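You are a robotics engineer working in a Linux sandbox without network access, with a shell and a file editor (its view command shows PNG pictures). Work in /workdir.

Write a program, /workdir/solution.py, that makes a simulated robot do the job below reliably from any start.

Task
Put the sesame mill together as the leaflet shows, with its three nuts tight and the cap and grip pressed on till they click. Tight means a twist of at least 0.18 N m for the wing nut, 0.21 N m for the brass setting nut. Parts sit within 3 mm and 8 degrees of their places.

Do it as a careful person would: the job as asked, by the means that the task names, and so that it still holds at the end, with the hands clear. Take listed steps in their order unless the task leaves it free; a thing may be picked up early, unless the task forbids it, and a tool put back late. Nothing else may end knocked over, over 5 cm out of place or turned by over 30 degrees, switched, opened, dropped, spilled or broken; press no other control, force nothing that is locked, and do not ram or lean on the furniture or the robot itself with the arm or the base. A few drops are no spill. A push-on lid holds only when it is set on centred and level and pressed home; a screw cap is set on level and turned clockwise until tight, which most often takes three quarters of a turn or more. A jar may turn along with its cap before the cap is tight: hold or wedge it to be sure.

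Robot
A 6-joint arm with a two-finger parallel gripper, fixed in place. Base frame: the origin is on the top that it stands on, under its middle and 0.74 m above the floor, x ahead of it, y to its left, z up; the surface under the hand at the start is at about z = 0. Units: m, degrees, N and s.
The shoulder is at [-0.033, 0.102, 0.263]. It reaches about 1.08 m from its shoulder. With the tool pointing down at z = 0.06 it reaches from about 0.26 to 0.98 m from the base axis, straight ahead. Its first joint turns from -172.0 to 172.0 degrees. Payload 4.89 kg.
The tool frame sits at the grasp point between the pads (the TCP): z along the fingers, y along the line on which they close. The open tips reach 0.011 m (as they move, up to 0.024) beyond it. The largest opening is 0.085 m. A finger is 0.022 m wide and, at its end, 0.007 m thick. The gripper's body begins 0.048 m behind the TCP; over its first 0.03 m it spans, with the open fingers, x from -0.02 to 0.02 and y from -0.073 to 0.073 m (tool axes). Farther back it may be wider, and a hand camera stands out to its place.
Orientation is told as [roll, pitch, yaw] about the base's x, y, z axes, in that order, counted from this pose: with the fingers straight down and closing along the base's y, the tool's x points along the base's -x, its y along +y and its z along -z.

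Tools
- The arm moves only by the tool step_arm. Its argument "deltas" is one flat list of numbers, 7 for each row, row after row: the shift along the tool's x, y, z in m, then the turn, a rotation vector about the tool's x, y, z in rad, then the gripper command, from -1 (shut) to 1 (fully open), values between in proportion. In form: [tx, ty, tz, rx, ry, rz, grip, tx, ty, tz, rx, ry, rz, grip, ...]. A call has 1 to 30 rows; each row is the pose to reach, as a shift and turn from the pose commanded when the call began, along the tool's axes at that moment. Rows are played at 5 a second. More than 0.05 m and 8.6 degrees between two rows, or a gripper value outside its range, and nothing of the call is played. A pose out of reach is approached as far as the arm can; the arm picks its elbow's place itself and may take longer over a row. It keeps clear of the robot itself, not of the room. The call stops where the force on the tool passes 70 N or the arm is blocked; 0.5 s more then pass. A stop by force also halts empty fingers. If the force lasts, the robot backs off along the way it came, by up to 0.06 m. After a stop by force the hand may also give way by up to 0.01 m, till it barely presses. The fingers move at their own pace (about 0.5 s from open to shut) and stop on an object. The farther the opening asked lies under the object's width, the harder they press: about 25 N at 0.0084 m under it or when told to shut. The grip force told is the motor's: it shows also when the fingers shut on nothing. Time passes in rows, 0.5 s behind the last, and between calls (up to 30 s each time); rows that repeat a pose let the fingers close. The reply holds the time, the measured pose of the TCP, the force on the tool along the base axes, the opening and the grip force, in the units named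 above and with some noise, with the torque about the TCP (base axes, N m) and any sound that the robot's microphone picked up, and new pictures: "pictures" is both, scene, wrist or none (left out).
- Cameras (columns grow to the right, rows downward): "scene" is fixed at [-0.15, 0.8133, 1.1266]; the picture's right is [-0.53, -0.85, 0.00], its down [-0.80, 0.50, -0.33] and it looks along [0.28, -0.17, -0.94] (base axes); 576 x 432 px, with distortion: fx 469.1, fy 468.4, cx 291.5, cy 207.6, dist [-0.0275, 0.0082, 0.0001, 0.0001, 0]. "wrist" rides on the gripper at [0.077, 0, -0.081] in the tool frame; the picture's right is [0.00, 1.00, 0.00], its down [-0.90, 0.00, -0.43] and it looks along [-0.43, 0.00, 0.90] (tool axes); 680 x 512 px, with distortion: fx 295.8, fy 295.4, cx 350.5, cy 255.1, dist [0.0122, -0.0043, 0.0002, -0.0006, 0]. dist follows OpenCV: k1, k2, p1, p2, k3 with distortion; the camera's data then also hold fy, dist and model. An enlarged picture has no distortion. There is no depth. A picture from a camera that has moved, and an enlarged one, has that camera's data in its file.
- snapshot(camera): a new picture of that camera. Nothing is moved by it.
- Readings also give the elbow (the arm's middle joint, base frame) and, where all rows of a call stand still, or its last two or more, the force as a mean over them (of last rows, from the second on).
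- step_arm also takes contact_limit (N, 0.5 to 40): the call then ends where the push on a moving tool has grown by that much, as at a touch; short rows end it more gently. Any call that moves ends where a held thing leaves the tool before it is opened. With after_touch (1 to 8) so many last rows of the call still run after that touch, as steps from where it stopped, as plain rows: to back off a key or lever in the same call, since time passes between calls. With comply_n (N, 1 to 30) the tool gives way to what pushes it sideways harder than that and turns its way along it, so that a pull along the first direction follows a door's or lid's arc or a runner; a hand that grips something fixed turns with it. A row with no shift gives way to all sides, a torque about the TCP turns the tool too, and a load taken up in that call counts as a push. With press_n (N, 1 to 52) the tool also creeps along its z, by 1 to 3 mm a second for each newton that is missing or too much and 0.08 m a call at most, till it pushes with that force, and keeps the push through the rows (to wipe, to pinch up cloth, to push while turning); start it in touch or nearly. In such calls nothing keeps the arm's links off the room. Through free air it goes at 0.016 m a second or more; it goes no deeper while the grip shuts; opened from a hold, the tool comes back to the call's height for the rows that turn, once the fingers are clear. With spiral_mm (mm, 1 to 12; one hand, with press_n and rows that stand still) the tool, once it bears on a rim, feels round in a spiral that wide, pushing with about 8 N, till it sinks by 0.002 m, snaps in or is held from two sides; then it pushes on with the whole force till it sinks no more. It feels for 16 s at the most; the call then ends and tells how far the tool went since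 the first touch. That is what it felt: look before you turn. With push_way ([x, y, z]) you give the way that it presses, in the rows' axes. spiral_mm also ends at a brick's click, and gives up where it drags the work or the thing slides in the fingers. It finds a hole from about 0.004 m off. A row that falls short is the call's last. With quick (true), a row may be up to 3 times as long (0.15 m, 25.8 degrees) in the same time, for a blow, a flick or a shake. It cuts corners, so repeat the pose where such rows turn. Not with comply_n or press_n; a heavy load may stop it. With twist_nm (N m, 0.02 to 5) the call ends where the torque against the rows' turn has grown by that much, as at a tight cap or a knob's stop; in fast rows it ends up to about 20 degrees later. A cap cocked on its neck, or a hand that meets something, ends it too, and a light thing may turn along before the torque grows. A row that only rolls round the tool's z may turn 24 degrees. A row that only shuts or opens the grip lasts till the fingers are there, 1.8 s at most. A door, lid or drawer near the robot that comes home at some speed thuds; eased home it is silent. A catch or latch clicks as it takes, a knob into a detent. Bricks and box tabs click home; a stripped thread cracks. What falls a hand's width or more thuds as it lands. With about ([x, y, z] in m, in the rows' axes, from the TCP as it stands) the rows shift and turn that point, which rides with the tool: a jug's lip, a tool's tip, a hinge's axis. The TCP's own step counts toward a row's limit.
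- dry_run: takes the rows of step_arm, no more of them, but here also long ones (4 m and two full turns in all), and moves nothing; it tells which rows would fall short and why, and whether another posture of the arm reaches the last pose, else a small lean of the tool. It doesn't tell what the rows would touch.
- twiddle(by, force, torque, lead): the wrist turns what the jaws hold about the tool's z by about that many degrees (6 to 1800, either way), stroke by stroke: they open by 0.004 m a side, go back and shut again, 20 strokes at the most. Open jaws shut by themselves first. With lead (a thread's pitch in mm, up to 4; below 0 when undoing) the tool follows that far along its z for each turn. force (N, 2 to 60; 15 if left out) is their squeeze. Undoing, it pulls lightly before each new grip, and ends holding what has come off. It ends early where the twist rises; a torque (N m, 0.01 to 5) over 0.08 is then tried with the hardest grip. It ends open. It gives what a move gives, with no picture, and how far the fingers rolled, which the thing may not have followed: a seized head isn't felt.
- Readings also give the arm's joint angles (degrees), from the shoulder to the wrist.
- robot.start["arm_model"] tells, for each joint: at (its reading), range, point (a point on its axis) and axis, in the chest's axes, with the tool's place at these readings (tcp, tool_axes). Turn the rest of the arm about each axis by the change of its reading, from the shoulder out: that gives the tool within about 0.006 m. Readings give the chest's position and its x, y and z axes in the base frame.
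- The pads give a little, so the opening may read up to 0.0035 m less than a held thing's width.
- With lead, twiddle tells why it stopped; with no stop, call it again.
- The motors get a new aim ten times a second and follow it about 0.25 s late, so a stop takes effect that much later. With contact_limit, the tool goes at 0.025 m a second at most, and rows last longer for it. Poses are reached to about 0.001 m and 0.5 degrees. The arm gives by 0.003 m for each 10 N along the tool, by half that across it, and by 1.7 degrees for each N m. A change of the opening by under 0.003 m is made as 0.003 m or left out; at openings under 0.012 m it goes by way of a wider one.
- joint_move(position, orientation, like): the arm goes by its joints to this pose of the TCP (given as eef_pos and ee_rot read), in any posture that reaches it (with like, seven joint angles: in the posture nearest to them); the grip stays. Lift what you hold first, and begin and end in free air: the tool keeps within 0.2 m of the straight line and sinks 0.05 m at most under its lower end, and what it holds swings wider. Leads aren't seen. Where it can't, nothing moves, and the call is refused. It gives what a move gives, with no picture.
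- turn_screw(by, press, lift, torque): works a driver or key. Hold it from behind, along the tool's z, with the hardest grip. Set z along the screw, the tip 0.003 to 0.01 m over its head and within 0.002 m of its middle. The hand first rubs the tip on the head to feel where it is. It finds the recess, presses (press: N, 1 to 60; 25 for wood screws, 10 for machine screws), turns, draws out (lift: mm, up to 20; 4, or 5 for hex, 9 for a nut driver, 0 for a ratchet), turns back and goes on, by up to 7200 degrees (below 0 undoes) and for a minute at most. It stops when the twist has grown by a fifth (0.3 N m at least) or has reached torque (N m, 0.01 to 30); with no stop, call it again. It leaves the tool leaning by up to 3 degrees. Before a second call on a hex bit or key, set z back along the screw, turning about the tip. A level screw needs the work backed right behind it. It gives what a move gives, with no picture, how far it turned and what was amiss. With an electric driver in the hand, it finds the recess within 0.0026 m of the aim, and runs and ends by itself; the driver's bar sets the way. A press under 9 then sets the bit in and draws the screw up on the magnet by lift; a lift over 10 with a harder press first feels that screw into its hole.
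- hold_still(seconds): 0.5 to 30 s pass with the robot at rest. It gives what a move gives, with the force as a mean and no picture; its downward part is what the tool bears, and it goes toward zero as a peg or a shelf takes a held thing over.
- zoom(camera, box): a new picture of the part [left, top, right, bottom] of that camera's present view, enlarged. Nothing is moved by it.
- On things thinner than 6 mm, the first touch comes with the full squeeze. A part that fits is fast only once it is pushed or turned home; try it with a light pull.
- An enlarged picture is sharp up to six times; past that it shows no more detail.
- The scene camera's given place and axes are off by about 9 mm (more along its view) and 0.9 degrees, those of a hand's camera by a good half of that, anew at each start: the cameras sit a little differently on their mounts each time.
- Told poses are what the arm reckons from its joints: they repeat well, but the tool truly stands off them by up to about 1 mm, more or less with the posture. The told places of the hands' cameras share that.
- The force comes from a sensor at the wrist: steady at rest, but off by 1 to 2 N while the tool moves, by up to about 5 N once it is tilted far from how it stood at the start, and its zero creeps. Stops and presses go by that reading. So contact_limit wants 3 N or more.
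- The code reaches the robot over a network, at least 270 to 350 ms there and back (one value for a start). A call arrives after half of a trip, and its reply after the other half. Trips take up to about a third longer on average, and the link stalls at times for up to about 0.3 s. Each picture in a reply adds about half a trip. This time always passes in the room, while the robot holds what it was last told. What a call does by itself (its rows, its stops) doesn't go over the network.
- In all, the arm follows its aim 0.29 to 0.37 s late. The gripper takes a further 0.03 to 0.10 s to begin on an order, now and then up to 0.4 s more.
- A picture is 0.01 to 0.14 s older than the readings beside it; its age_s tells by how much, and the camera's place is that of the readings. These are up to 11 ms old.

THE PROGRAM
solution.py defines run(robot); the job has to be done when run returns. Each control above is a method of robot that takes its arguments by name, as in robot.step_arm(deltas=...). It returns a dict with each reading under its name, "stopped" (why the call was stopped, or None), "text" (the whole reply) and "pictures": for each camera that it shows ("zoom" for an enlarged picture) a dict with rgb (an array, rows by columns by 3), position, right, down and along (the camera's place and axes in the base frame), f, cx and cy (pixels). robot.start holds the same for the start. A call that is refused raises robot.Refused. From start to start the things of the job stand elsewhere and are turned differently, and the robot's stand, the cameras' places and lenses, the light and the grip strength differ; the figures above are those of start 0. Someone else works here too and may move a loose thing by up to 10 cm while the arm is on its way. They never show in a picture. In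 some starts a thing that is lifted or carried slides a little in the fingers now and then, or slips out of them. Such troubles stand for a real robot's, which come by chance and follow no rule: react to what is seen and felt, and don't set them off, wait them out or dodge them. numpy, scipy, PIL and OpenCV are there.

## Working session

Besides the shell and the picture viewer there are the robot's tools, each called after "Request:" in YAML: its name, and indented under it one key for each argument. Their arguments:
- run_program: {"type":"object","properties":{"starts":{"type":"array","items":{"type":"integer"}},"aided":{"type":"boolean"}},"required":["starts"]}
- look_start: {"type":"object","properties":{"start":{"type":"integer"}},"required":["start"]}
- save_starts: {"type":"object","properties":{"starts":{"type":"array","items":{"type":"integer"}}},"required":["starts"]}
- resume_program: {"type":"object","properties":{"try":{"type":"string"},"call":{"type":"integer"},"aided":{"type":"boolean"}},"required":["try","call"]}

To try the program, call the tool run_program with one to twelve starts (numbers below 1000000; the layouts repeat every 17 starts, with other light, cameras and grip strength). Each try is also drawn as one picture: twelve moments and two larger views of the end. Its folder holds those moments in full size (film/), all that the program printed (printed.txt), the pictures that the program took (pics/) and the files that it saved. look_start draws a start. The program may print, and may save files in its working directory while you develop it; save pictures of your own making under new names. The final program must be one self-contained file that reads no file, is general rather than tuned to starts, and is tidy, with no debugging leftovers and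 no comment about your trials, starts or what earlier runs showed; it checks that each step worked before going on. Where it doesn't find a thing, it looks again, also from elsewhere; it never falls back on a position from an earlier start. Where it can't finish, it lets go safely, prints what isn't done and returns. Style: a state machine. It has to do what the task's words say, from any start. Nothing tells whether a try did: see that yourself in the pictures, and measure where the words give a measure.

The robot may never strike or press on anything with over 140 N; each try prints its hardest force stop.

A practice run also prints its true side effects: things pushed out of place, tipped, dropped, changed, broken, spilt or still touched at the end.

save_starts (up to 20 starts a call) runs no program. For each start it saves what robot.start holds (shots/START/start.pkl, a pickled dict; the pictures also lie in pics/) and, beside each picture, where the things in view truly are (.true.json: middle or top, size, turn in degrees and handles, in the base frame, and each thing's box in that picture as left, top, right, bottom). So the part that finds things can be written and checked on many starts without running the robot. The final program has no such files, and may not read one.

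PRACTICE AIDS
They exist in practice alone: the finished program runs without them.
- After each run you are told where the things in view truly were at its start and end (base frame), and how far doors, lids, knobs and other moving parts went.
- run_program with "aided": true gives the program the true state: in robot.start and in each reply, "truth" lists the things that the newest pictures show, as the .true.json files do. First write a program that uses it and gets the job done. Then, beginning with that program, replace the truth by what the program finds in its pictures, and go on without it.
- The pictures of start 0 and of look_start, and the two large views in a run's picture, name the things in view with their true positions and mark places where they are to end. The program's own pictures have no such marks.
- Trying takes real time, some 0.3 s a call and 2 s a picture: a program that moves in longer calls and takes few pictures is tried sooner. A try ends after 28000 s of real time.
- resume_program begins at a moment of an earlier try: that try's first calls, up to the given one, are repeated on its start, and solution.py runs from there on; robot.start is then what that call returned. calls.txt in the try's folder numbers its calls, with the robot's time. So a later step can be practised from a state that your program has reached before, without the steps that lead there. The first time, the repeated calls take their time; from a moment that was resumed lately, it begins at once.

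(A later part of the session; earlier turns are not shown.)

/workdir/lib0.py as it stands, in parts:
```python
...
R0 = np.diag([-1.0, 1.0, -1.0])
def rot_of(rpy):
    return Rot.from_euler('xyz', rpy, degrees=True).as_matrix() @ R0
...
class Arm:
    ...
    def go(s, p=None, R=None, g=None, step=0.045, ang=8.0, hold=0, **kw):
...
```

Request:
run_program:
  starts: [5]
  aided: true

```text
start 5: the program ran to its end; ended at 18 s after 7 calls; force stops 0; side effects: none; picture: runs/003_start5/film.png
truly, at the start (base frame, m): meal drawer middle [0.344, 0.494, 0.017], turned -112.0 degrees; short brass bush middle [0.083, 0.743, 0.007], turned -121.0 degrees; lower grinding disc middle [0.155, 0.863, 0.006], turned -58.0 degrees; mill runner middle [0.07, 0.829, 0.033], turned -82.0 degrees; mill housing middle [0.28, 0.937, 0.022], turned -64.0 degrees; white spacer middle [0.216, 0.236, 0.006], turned -76.0 degrees; white spacer middle [0.411, 0.251, 0.006], turned -97.0 degrees; steel hopper middle [0.369, 0.681, 0.016], turned -75.0 degrees; mill crank middle [0.267, 0.355, 0.012], turned -92.0 degrees; blue collar middle [0.08, 0.355, 0.004], turned -61.0 degrees; wing nut middle [0.098, 0.425, 0.01], turned -79.0 degrees; wing nut middle [0.323, 0.401, 0.01], turned -87.0 degrees; crank grip middle [0.188, 0.505, 0.018], turned -67.0 degrees; brass setting nut middle [0.12, 0.491, 0.007], turned -113.0 degrees; axle cap middle [0.177, 0.374, 0.008], turned -93.0 degrees; mill leaflet middle [0.55, 0.578, 0.133], turned -91.0 degrees
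truly, at the end (base frame, m): meal drawer middle [0.344, 0.494, 0.017], turned -112.0 degrees; short brass bush middle [0.083, 0.743, 0.007], turned -121.0 degrees; lower grinding disc middle [0.155, 0.863, 0.006], turned -58.0 degrees; mill runner middle [0.07, 0.829, 0.033], turned -82.0 degrees; mill housing middle [0.28, 0.937, 0.022], turned -64.0 degrees; white spacer middle [0.216, 0.236, 0.006], turned -76.0 degrees; white spacer middle [0.411, 0.251, 0.006], turned -97.0 degrees; steel hopper middle [0.369, 0.681, 0.016], turned -75.0 degrees; blue collar middle [0.08, 0.355, 0.004], turned -61.0 degrees; axle cap middle [0.177, 0.374, 0.008], turned -93.0 degrees; mill leaflet middle [0.55, 0.578, 0.133], turned -91.0 degrees
_top_z': [0.0, 0.012]}, {'name': 'steel hopper', 'centre': [0.369, 0.681, 0.016], 'size': [0.09, 0.09, 0.032], 'yaw': -75.0, 'tilt': 0, 'foot_top_z': [0.0, 0.032]}, {'name': 'mill crank', 'centre': [0.267, 0.355, 0.012], 'size': [0.097, 0.028, 0.024], 'yaw': -92.0, 'tilt': 0, 'foot_top_z': [0.0, 0.024]}, {'name': 'blue collar', 'centre': [0.08, 0.355, 0.004], 'size': [0.022, 0.022, 0.008], 'yaw': -61.0, 'tilt': 0, 'foot_top_z': [0.0, 0.008]}, {'name': 'wing nut', 'centre': [0.098, 0.425, 0.01], 'size': [0.034, 0.014, 0.019], 'yaw': -79.0, 'tilt': 0, 'foot_top_z': [0.0, 0.019]}, {'name': 'wing nut', 'centre': [0.323, 0.401, 0.01], 'size': [0.034, 0.014, 0.019], 'yaw': -87.0, 'tilt': 0, 'foot_top_z': [0.0, 0.019]}, {'name': 'crank grip', 'centre': [0.188, 0.505, 0.018], 'size': [0.027, 0.027, 0.036], 'yaw': -67.0, 'tilt': 0, 'foot_top_z': [0.0, 0.036]}, {'name': 'brass setting nut', 'centre': [0.12, 0.491, 0.007], 'size': [0.032, 0.032, 0.014], 'yaw': -113.0, 'tilt': 0, 'foot_top_z': [0.0, 0.014]}, {'name': 'axle cap', 'centre': [0.177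, 0.374, 0.008], 'size': [0.016, 0.016, 0.016], 'yaw': -93.0, 'tilt': 0, 'foot_top_z': [0.0, 0.016]}, {'name': 'mill leaflet', 'centre': [0.55, 0.578, 0.133], 'size': [0.42, 0.193, 0.265], 'yaw': -91.0, 'tilt': 0, 'foot_top_z': [0.0, 0.265]}]
time: 5.4
eef_pos: [0.33, 0.5798, 0.3003]
ee_rot: [0.0, -30.0, 0.1]
contact_force: [0.9, 0.1, -0.3]
torque: [0.01, 0.09, 0.01]
finger_gap: 0.0853
gripper_force: 0.0
joint angles: [62.7, 19.0, 0.0, 98.4, 132.3, 116.3, 59.1]
elbow: [0.1169, 0.1258, 0.665]
joints allow a turn about the tool's z of: [110.0, -230.0]
chest position: [-0.0, -0.0001, 0.2629]
chest axes: [[1.0, 0.0, 0.0], [0.0, 1.0, 0.0], [0.0, 0.0, 1.0]]
[0.222  0.5801 0.3326] [ 8.235e-01  2.000e-04 -5.673e-01]
2.01 times; it has an f, cx and cy of its own {'position': array([0.222 , 0.5801, 0.3327]), 'right': array([-5.e-04,  1.e+00, -3.e-04]), 'down': array([5.674e-01, 5.000e-04, 8.234e-01]), 'along': array([ 8.234e-01,  1.000e-04, -5.674e-01]), 'f': 594.0, 'cx': 360.3, 'cy': 390.6, 'age_s': 0.031} (513, 680, 3)
time: 17.3
eef_pos: [0.3293, 0.5804, 0.2804]
ee_rot: [-1.5, 59.9, 178.3]
contact_force: [2.0, 0.1, -0.3]
torque: [0.03, 0.16, -0.01]
finger_gap: 0.0853
gripper_force: 0.1
joint angles: [70.8, 29.2, 0.0, 106.6, 165.3, 144.8, -123.9]
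elbow: [0.122, 0.198, 0.6339]
joints allow a turn about the tool's z of: [300.0, -50.0]
chest position: [-0.0, -0.0001, 0.2629]
chest axes: [[1.0, 0.0, 0.0], [0.0, 1.0, 0.0], [0.0, 0.0, 1.0]]
```

```bash
cd /workdir; ls -R runs/003_start5; cat runs/003_start5/calls.txt
```

```text
runs/003_start5:
calls.txt
film
film.png
pics
printed.txt
solution.py

runs/003_start5/film:
00_0s.png
01_0s.png
02_5s.png
03_5s.png
04_5s.png
05_11s.png
06_11s.png
07_17s.png
08_17s.png
09_17s.png
10_18s.png
11_18s.png

runs/003_start5/pics:
000_scene.json
000_scene.png
000_wrist.json
000_wrist.png
002_scene.json
002_scene.png
002_wrist.json
002_wrist.png
003_zoom.json
003_zoom.png
008_scene.json
008_scene.png
008_wrist.json
008_wrist.png
1 2.8 s step_arm
2 5.4 s step_arm
3 6.1 s zoom
4 8.0 s step_arm
5 11.4 s step_arm
6 14.7 s step_arm
7 17.3 s step_arm
```

View /workdir/runs/003_start5/film.png

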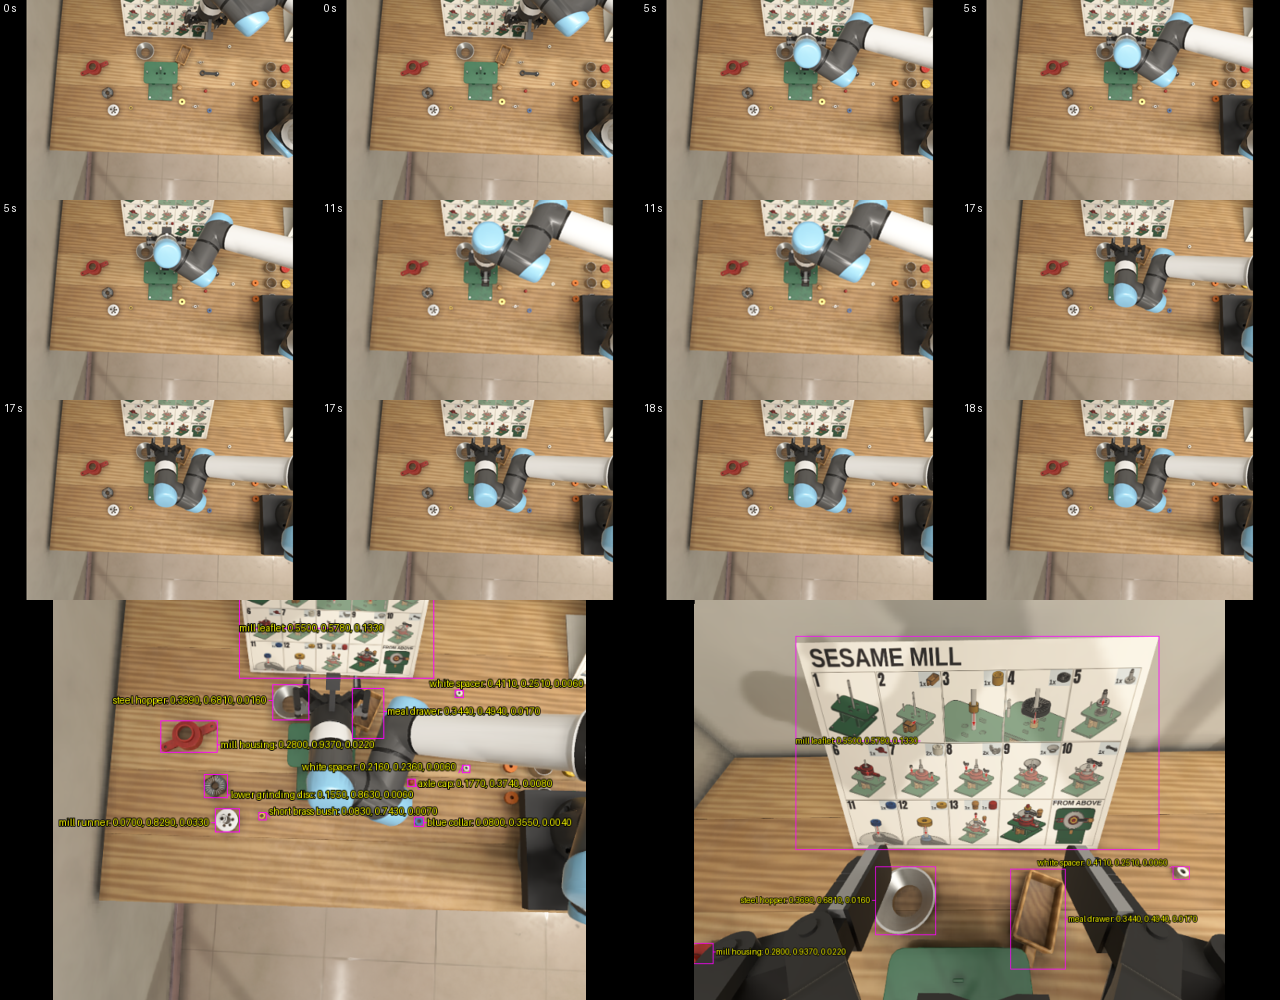

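```bash
cd /workdir; cat lib0.py > solution.py; cat >> solution.py <<'EOF'
def run(robot):
    rows=[(85,185,150,590),(180,262,170,570),(255,322,188,550)]
    k=0
    ims=[]
    for (t,b,l,r) in rows:
        w=(r-l)/5
        for i in range(5):
            cx=l+w*(i+.5); cy=(t+b)/2; h=max((b-t)/2+4,43)
            z=robot.zoom(camera='wrist', box=[int(cx-h*4/3),int(cy-h),int(cx+h*4/3),int(cy+h)])
            cv2.imwrite(f'panel{k}.png',z['pictures']['zoom']['rgb'][:,:,::-1]); k+=1
EOF
```

```text
(no output)
```

Request:
resume_program:
  try: "003_start5"
  call: 7

```text
start 5: the program ran to its end; ended at 25 s after 15 calls; force stops 0; side effects: none; picture: runs/004_start5/film.png
truly, at the start (base frame, m): meal drawer middle [0.344, 0.494, 0.017], turned -112.0 degrees; short brass bush middle [0.083, 0.743, 0.007], turned -121.0 degrees; lower grinding disc middle [0.155, 0.863, 0.006], turned -58.0 degrees; mill runner middle [0.07, 0.829, 0.033], turned -82.0 degrees; mill housing middle [0.28, 0.937, 0.022], turned -64.0 degrees; white spacer middle [0.216, 0.236, 0.006], turned -76.0 degrees; white spacer middle [0.411, 0.251, 0.006], turned -97.0 degrees; steel hopper middle [0.369, 0.681, 0.016], turned -75.0 degrees; mill crank middle [0.267, 0.355, 0.012], turned -92.0 degrees; blue collar middle [0.08, 0.355, 0.004], turned -61.0 degrees; wing nut middle [0.098, 0.425, 0.01], turned -79.0 degrees; wing nut middle [0.323, 0.401, 0.01], turned -87.0 degrees; crank grip middle [0.188, 0.505, 0.018], turned -67.0 degrees; brass setting nut middle [0.12, 0.491, 0.007], turned -113.0 degrees; axle cap middle [0.177, 0.374, 0.008], turned -93.0 degrees; mill leaflet middle [0.55, 0.578, 0.133], turned -91.0 degrees
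truly, at the end (base frame, m): meal drawer middle [0.344, 0.494, 0.017], turned -112.0 degrees; short brass bush middle [0.083, 0.743, 0.007], turned -121.0 degrees; lower grinding disc middle [0.155, 0.863, 0.006], turned -58.0 degrees; mill runner middle [0.07, 0.829, 0.033], turned -82.0 degrees; mill housing middle [0.28, 0.937, 0.022], turned -64.0 degrees; white spacer middle [0.216, 0.236, 0.006], turned -76.0 degrees; white spacer middle [0.411, 0.251, 0.006], turned -97.0 degrees; steel hopper middle [0.369, 0.681, 0.016], turned -75.0 degrees; blue collar middle [0.08, 0.355, 0.004], turned -61.0 degrees; axle cap middle [0.177, 0.374, 0.008], turned -93.0 degrees; mill leaflet middle [0.55, 0.578, 0.133], turned -91.0 degrees
```

```bash
cd /workdir; ls runs/004_start5; python3 -c "
import cv2,numpy as np
ims=[cv2.resize(cv2.imread(f'runs/004_start5/panel{k}.png'),(680,512)) for k in range(15)]
ims.append(ims[0]*0)
for j in range(4):
    q=ims[4*j:4*j+4]
    cv2.imwrite(f'tmp/l{j}.png',np.vstack([np.hstack(q[:2]),np.hstack(q[2:])]))
"
```

```text
calls.txt
film
film.png
panel0.png
panel1.png
panel10.png
panel11.png
panel12.png
panel13.png
panel14.png
panel2.png
panel3.png
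panel4.png
panel5.png
panel6.png
panel7.png
panel8.png
panel9.png
pics
printed.txt
solution.py
```

View /workdir/tmp/l0.png

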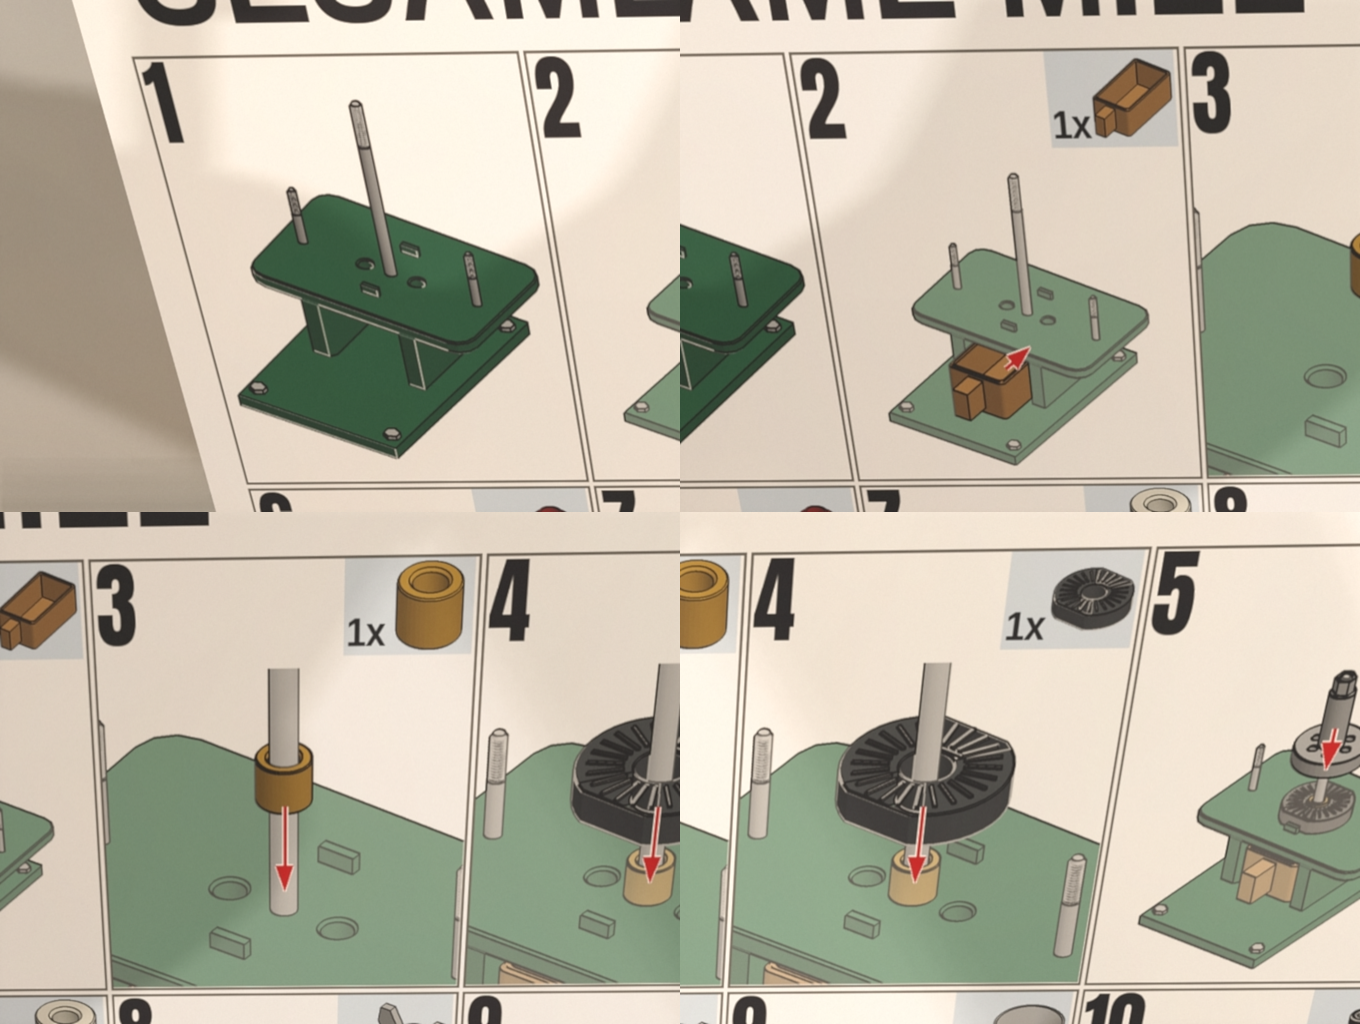

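View /workdir/tmp/l1.png

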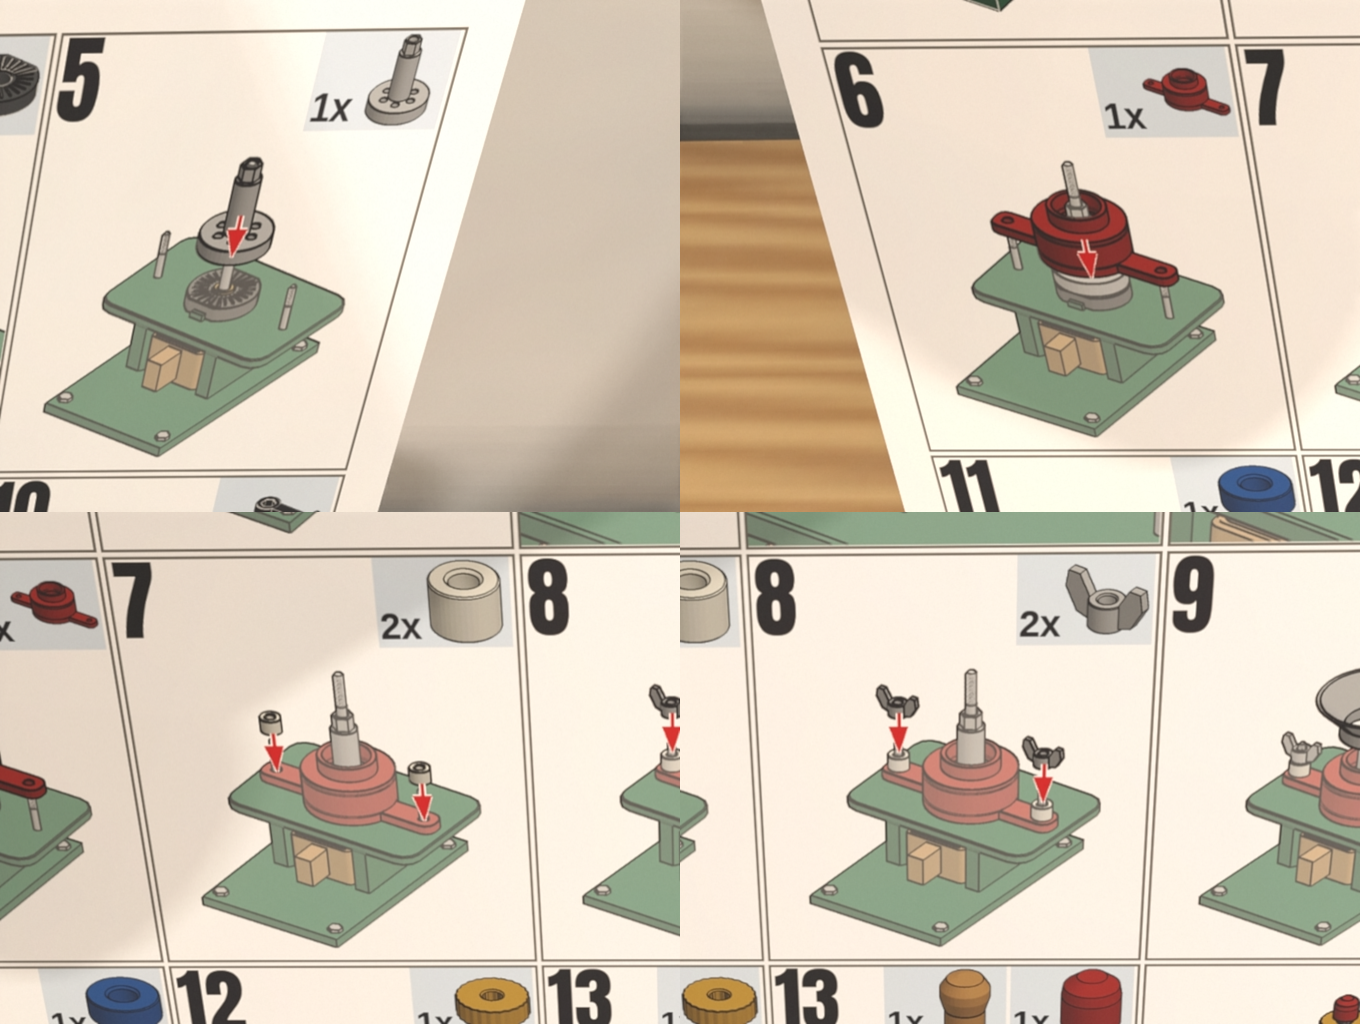

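View /workdir/tmp/l2.png

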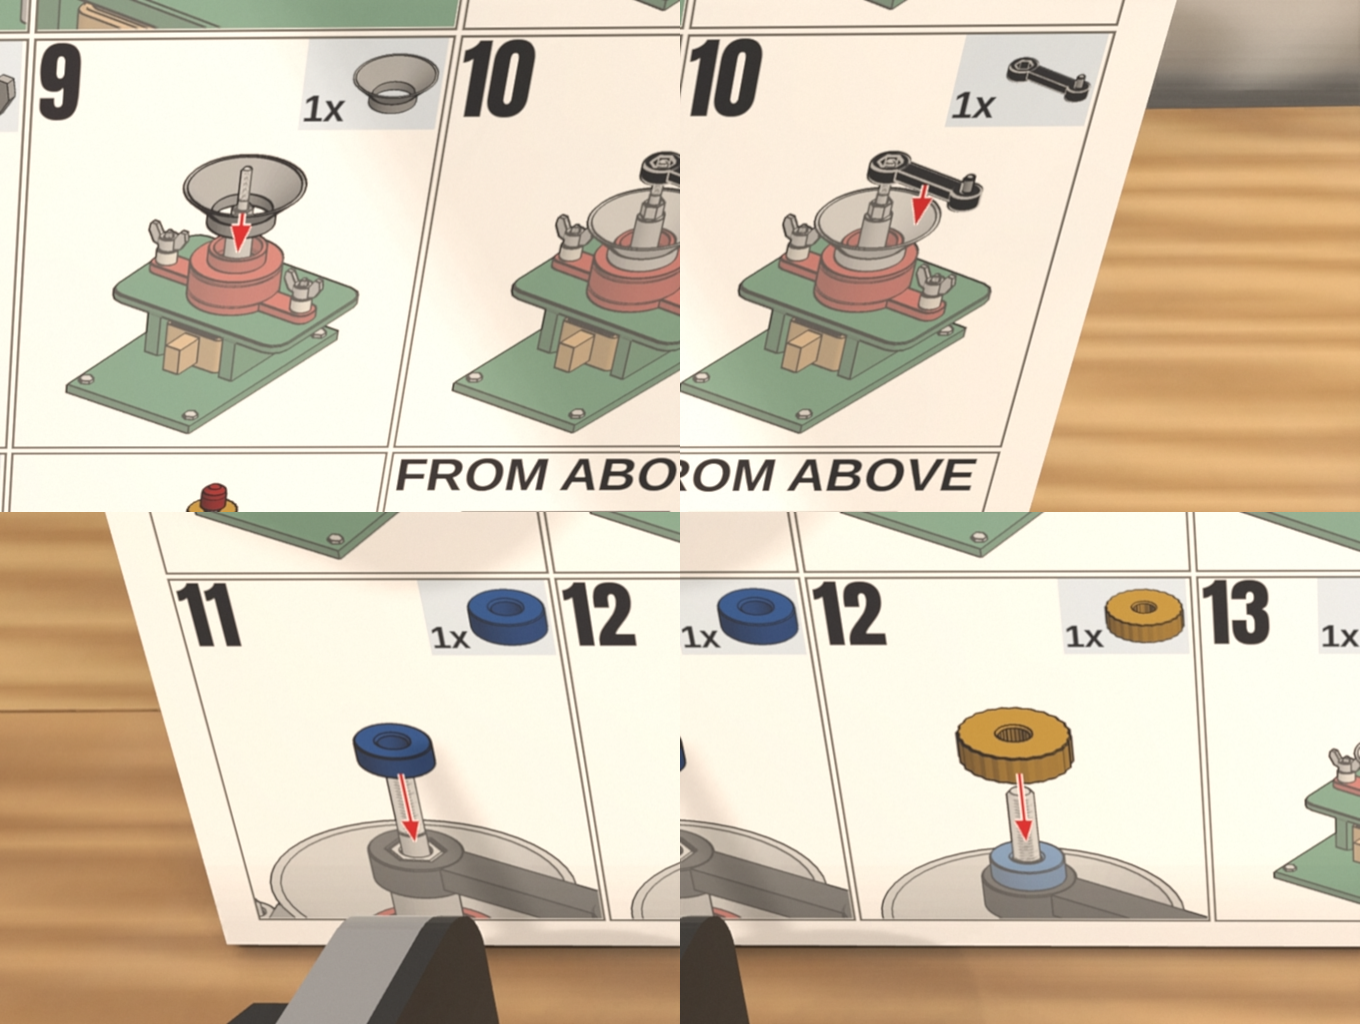

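View /workdir/tmp/l3.png

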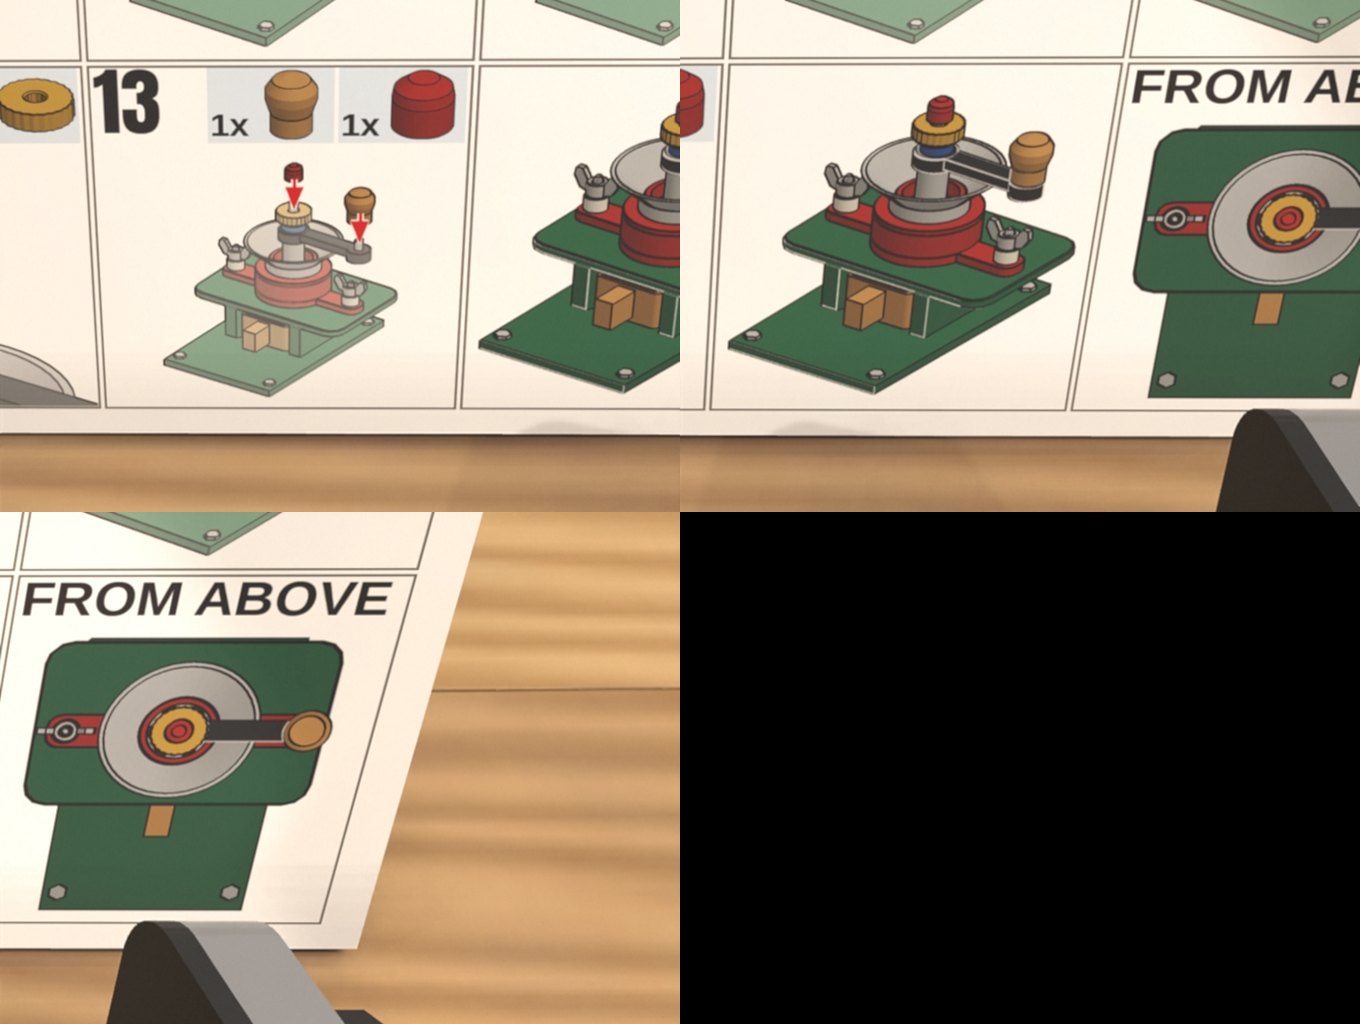

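```bash
cd /workdir; cat >> lib0.py <<'EOF'
import pickle
CAM_P = np.array([0.077,0,-0.081])
def proj(pic, P):
    d = np.asarray(P,float) - np.array(pic['position'])
    z = d@np.array(pic['along'])
    return np.array([pic['cx']+pic['f']*(d@np.array(pic['right']))/z, pic['cy']+pic['f']*(d@np.array(pic['down']))/z]), z
def Rz(a): return Rot.from_euler('z',a,degrees=True).as_matrix()
def Ry(a): return Rot.from_euler('y',a,degrees=True).as_matrix()
def campose(last):
    R = rot_of(last['ee_rot']); p=np.array(last['eef_pos'])
    return dict(position=p+R@CAM_P, right=R@[0,1,0], down=R@[-0.9031,0,-0.4294], along=R@[-0.4294,0,0.9031], f=295.8,cx=350.5,cy=255.1)
LOG=[]
def zoom_on(a, P, half, name):
    uv,z = proj(campose(a.last), P)
    h = max(43, 295.8*half/z); h=min(h,255); w=h*680/512
    u=np.clip(uv[0],w,680-w); v=np.clip(uv[1],h,512-h)
    r = a.r.zoom(camera='wrist', box=[int(u-w),int(v-h),int(u+w),int(v+h)])
    pic = dict(r['pictures']['zoom']); pic['name']=name; pic['eef']=a.last['eef_pos']; pic['rot']=a.last['ee_rot']; pic['truth']=r.get('truth')
    LOG.append(pic); return pic
def view_pose(P, yaw, tilt, dist):
    R = Rz(yaw)@Ry(-tilt)@R0
    along = R@np.array([-0.4294,0,0.9031])
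    return np.asarray(P)-along*dist-R@CAM_P, R
EOF
cat lib0.py > solution.py; cat >> solution.py <<'EOF'
def run(robot):
    a = Arm(robot)
    T = robot.start['truth']
    a.go([0.2,0.58,0.36])
    B=np.array([0.27,0.59,0.07])
    for yaw,tilt,dist in [(0,0,0.3),(0,-25,0.33),(0,30,0.3),(0,55,0.3),(60,0,0.3),(90,45,0.3),(120,0,0.3),(180,0,0.3),(90,0,0.3),(0,0,0.3),(-60,0,0.3),(-90,30,0.3)]:
        p,R=view_pose(B,yaw,tilt,dist)
        a.go([a.p[0],a.p[1],0.28]); a.go([p[0],p[1],0.28],R); r=a.go(p,R,hold=2)
        print(yaw,tilt,p,r['eef_pos'],r['ee_rot'])
        zoom_on(a,B,0.12,f'base_{yaw}_{tilt}')
        zoom_on(a,B+[0,0,0.05],0.06,f'axle_{yaw}_{tilt}')
    a.go([a.p[0],a.p[1],0.28])
    seen=set()
    for t in T:
        if t['name'] in seen or 'leaflet' in t['name']: continue
        seen.add(t['name'])
        c=np.array(t['centre'])
        half=max(t['size'])*0.6
        for yaw,tilt,dist in [(0,-25,0.24),(0,35,0.2)]:
            if c[0]>0.3 and 0.45<c[1]<0.75 and tilt>0: yaw=-80 if c[1]>0.6 else 60
            p,R=view_pose(c,yaw,tilt,dist)
            a.go([a.p[0],a.p[1],0.25]); a.go([p[0],p[1],0.25],R); r=a.go(p,R,hold=2,contact_limit=None) if False else a.go(p,R,hold=2)
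            zoom_on(a,c,half,f"{t['name']}_{yaw}_{tilt}")
    a.go([a.p[0],a.p[1],0.28])
    pickle.dump(LOG,open('log.pkl','wb'))
EOF
```

```text
(no output)
```

Request:
run_program:
  starts: [5]
  aided: true

```text
start 5: the program ran to its end; ended at 266 s after 167 calls; force stops 1, the hardest at 72 N; side effects: none; picture: runs/005_start5/film.png
truly, at the start (base frame, m): meal drawer middle [0.344, 0.494, 0.017], turned -112.0 degrees; short brass bush middle [0.083, 0.743, 0.007], turned -121.0 degrees; lower grinding disc middle [0.155, 0.863, 0.006], turned -58.0 degrees; mill runner middle [0.07, 0.829, 0.033], turned -82.0 degrees; mill housing middle [0.28, 0.937, 0.022], turned -64.0 degrees; white spacer middle [0.216, 0.236, 0.006], turned -76.0 degrees; white spacer middle [0.411, 0.251, 0.006], turned -97.0 degrees; steel hopper middle [0.369, 0.681, 0.016], turned -75.0 degrees; mill crank middle [0.267, 0.355, 0.012], turned -92.0 degrees; blue collar middle [0.08, 0.355, 0.004], turned -61.0 degrees; wing nut middle [0.098, 0.425, 0.01], turned -79.0 degrees; wing nut middle [0.323, 0.401, 0.01], turned -87.0 degrees; crank grip middle [0.188, 0.505, 0.018], turned -67.0 degrees; brass setting nut middle [0.12, 0.491, 0.007], turned -113.0 degrees; axle cap middle [0.177, 0.374, 0.008], turned -93.0 degrees; mill leaflet middle [0.55, 0.578, 0.133], turned -91.0 degrees
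truly, at the end (base frame, m): meal drawer middle [0.344, 0.494, 0.017], turned -112.0 degrees; short brass bush middle [0.083, 0.743, 0.007], turned -121.0 degrees; lower grinding disc middle [0.155, 0.863, 0.006], turned -58.0 degrees; mill runner middle [0.07, 0.829, 0.033], turned -82.0 degrees; mill housing middle [0.28, 0.937, 0.022], turned -64.0 degrees; white spacer middle [0.216, 0.236, 0.006], turned -76.0 degrees; white spacer middle [0.411, 0.251, 0.006], turned -97.0 degrees; steel hopper middle [0.369, 0.681, 0.016], turned -75.0 degrees; mill crank middle [0.267, 0.355, 0.012], turned -92.0 degrees; blue collar middle [0.08, 0.355, 0.004], turned -61.0 degrees; wing nut middle [0.098, 0.425, 0.01], turned -79.0 degrees; wing nut middle [0.323, 0.401, 0.01], turned -87.0 degrees; crank grip middle [0.188, 0.505, 0.018], turned -67.0 degrees; brass setting nut middle [0.12, 0.491, 0.007], turned -113.0 degrees; axle cap middle [0.177, 0.374, 0.008], turned -93.0 degrees; thumb nut middle [0.143, 0.126, 0.009], turned 180.0 degrees
0 0 [0.21818 0.59    0.25993] [0.2174, 0.5901, 0.2601] [0.0, 0.0, -0.1]
0 -25 [0.30307796 0.59       0.29403388] [0.3028, 0.5902, 0.2934] [0.0, 25.0, 0.0]
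0 30 [0.13015756 0.59       0.2085742 ] [0.1299, 0.59, 0.2092] [0.0, -30.0, 0.0]
0 55 [0.08469572 0.59       0.13649091] [0.0842, 0.5895, 0.1367] [0.1, -55.0, -0.2]
60 0 [0.24409    0.54512256 0.25993   ] [0.2435, 0.5451, 0.2597] [0.3, 0.0, 60.1]
90 45 [0.27       0.41905694 0.16765852] [0.2692, 0.4191, 0.1677] [0.0, -45.1, 89.9]
120 0 [0.29591    0.54512256 0.25993   ] [0.2959, 0.5449, 0.2602] [0.3, 0.1, 120.0]
180 0 [0.32182 0.59    0.25993] [0.3214, 0.59, 0.2598] [0.3, -0.2, 180.0]
90 0 [0.27    0.53818 0.25993] [0.2701, 0.5383, 0.2596] [0.0, -0.1, 90.3]
0 0 [0.21818 0.59    0.25993] [0.2179, 0.5901, 0.2601] [0.0, 0.0, 0.2]
-60 0 [0.24409    0.63487744 0.25993   ] [0.2437, 0.6349, 0.2599] [-0.2, -0.1, -60.0]
-90 30 [0.27       0.72984244 0.2085742 ] [0.2681, 0.7276, 0.2082] [-0.4, -29.0, -88.7]
STOP time: 227.9
eef_pos: [0.2341, 0.5709, 0.1283]
ee_rot: [6.5, 55.3, 39.2]
contact_force: [2.7, 2.8, 2.4]
torque: [-0.12, 0.06, 0.16]
finger_gap: 0.0853
gripper_force: 0.1
joint angles: [52.8, 52.4, 0.0, 64.4, 63.2, 72.5, 8.1]
elbow: [0.2578, 0.2718, 0.5229]
joints allow a turn about the tool's z of: [160.0, -180.0]
chest position: [-0.0, -0.0001, 0.2629]
chest axes: [[1.0, 0.0, 0.0], [0.0, 1.0, 0.0], [0.0, 0.0, 1.0]]
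stops so far: 1, the hardest at 72 N
stopped in row 3: the force on the tool passed its limit at 72 N (the readings are from after the stop); the commanded pose is now the measured one
```

```bash
cd /workdir; cat > mont.py <<'EOF'
import cv2,numpy as np
def montage(ims,path,cols=3,size=(680,512),labels=None):
    out=[]
    for i,im in enumerate(ims):
        im=cv2.resize(im,size,interpolation=cv2.INTER_AREA).copy()
        if labels: cv2.putText(im,str(labels[i]),(5,20),0,0.6,(255,255,0),2)
        out.append(im)
    while len(out)%cols: out.append(out[0]*0)
    cv2.imwrite(path,np.vstack([np.hstack(out[i:i+cols]) for i in range(0,len(out),cols)]))
EOF
python3 -c "
import pickle
from mont import *
L=pickle.load(open('runs/005_start5/log.pkl','rb'))
print([(i,p['name']) for i,p in enumerate(L)])
def m(idx,path,cols=3): montage([L[i]['rgb'][:,:,::-1] for i in idx],path,cols,labels=[f'{i} '+L[i]['name'] for i in idx])
m([2,4,6,7,10,11],'tmp/a.png')
m(range(24,30),'tmp/b.png');m(range(30,36),'tmp/c.png');m(range(36,42),'tmp/d.png');m(range(42,50),'tmp/e.png')
"
```

```text
[(0, 'base_0_0'), (1, 'axle_0_0'), (2, 'base_0_-25'), (3, 'axle_0_-25'), (4, 'base_0_30'), (5, 'axle_0_30'), (6, 'base_0_55'), (7, 'axle_0_55'), (8, 'base_60_0'), (9, 'axle_60_0'), (10, 'base_90_45'), (11, 'axle_90_45'), (12, 'base_120_0'), (13, 'axle_120_0'), (14, 'base_180_0'), (15, 'axle_180_0'), (16, 'base_90_0'), (17, 'axle_90_0'), (18, 'base_0_0'), (19, 'axle_0_0'), (20, 'base_-60_0'), (21, 'axle_-60_0'), (22, 'base_-90_30'), (23, 'axle_-90_30'), (24, 'meal drawer_0_-25'), (25, 'meal drawer_60_35'), (26, 'short brass bush_0_-25'), (27, 'short brass bush_0_35'), (28, 'lower grinding disc_0_-25'), (29, 'lower grinding disc_0_35'), (30, 'mill runner_0_-25'), (31, 'mill runner_0_35'), (32, 'mill housing_0_-25'),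 (33, 'mill housing_0_35'), (34, 'white spacer_0_-25'), (35, 'white spacer_0_35'), (36, 'steel hopper_0_-25'), (37, 'steel hopper_-80_35'), (38, 'mill crank_0_-25'), (39, 'mill crank_0_35'), (40, 'blue collar_0_-25'), (41, 'blue collar_0_35'), (42, 'wing nut_0_-25'), (43, 'wing nut_0_35'), (44, 'crank grip_0_-25'), (45, 'crank grip_0_35'), (46, 'brass setting nut_0_-25'), (47, 'brass setting nut_0_35'), (48, 'axle cap_0_-25'), (49, 'axle cap_0_35')]
```

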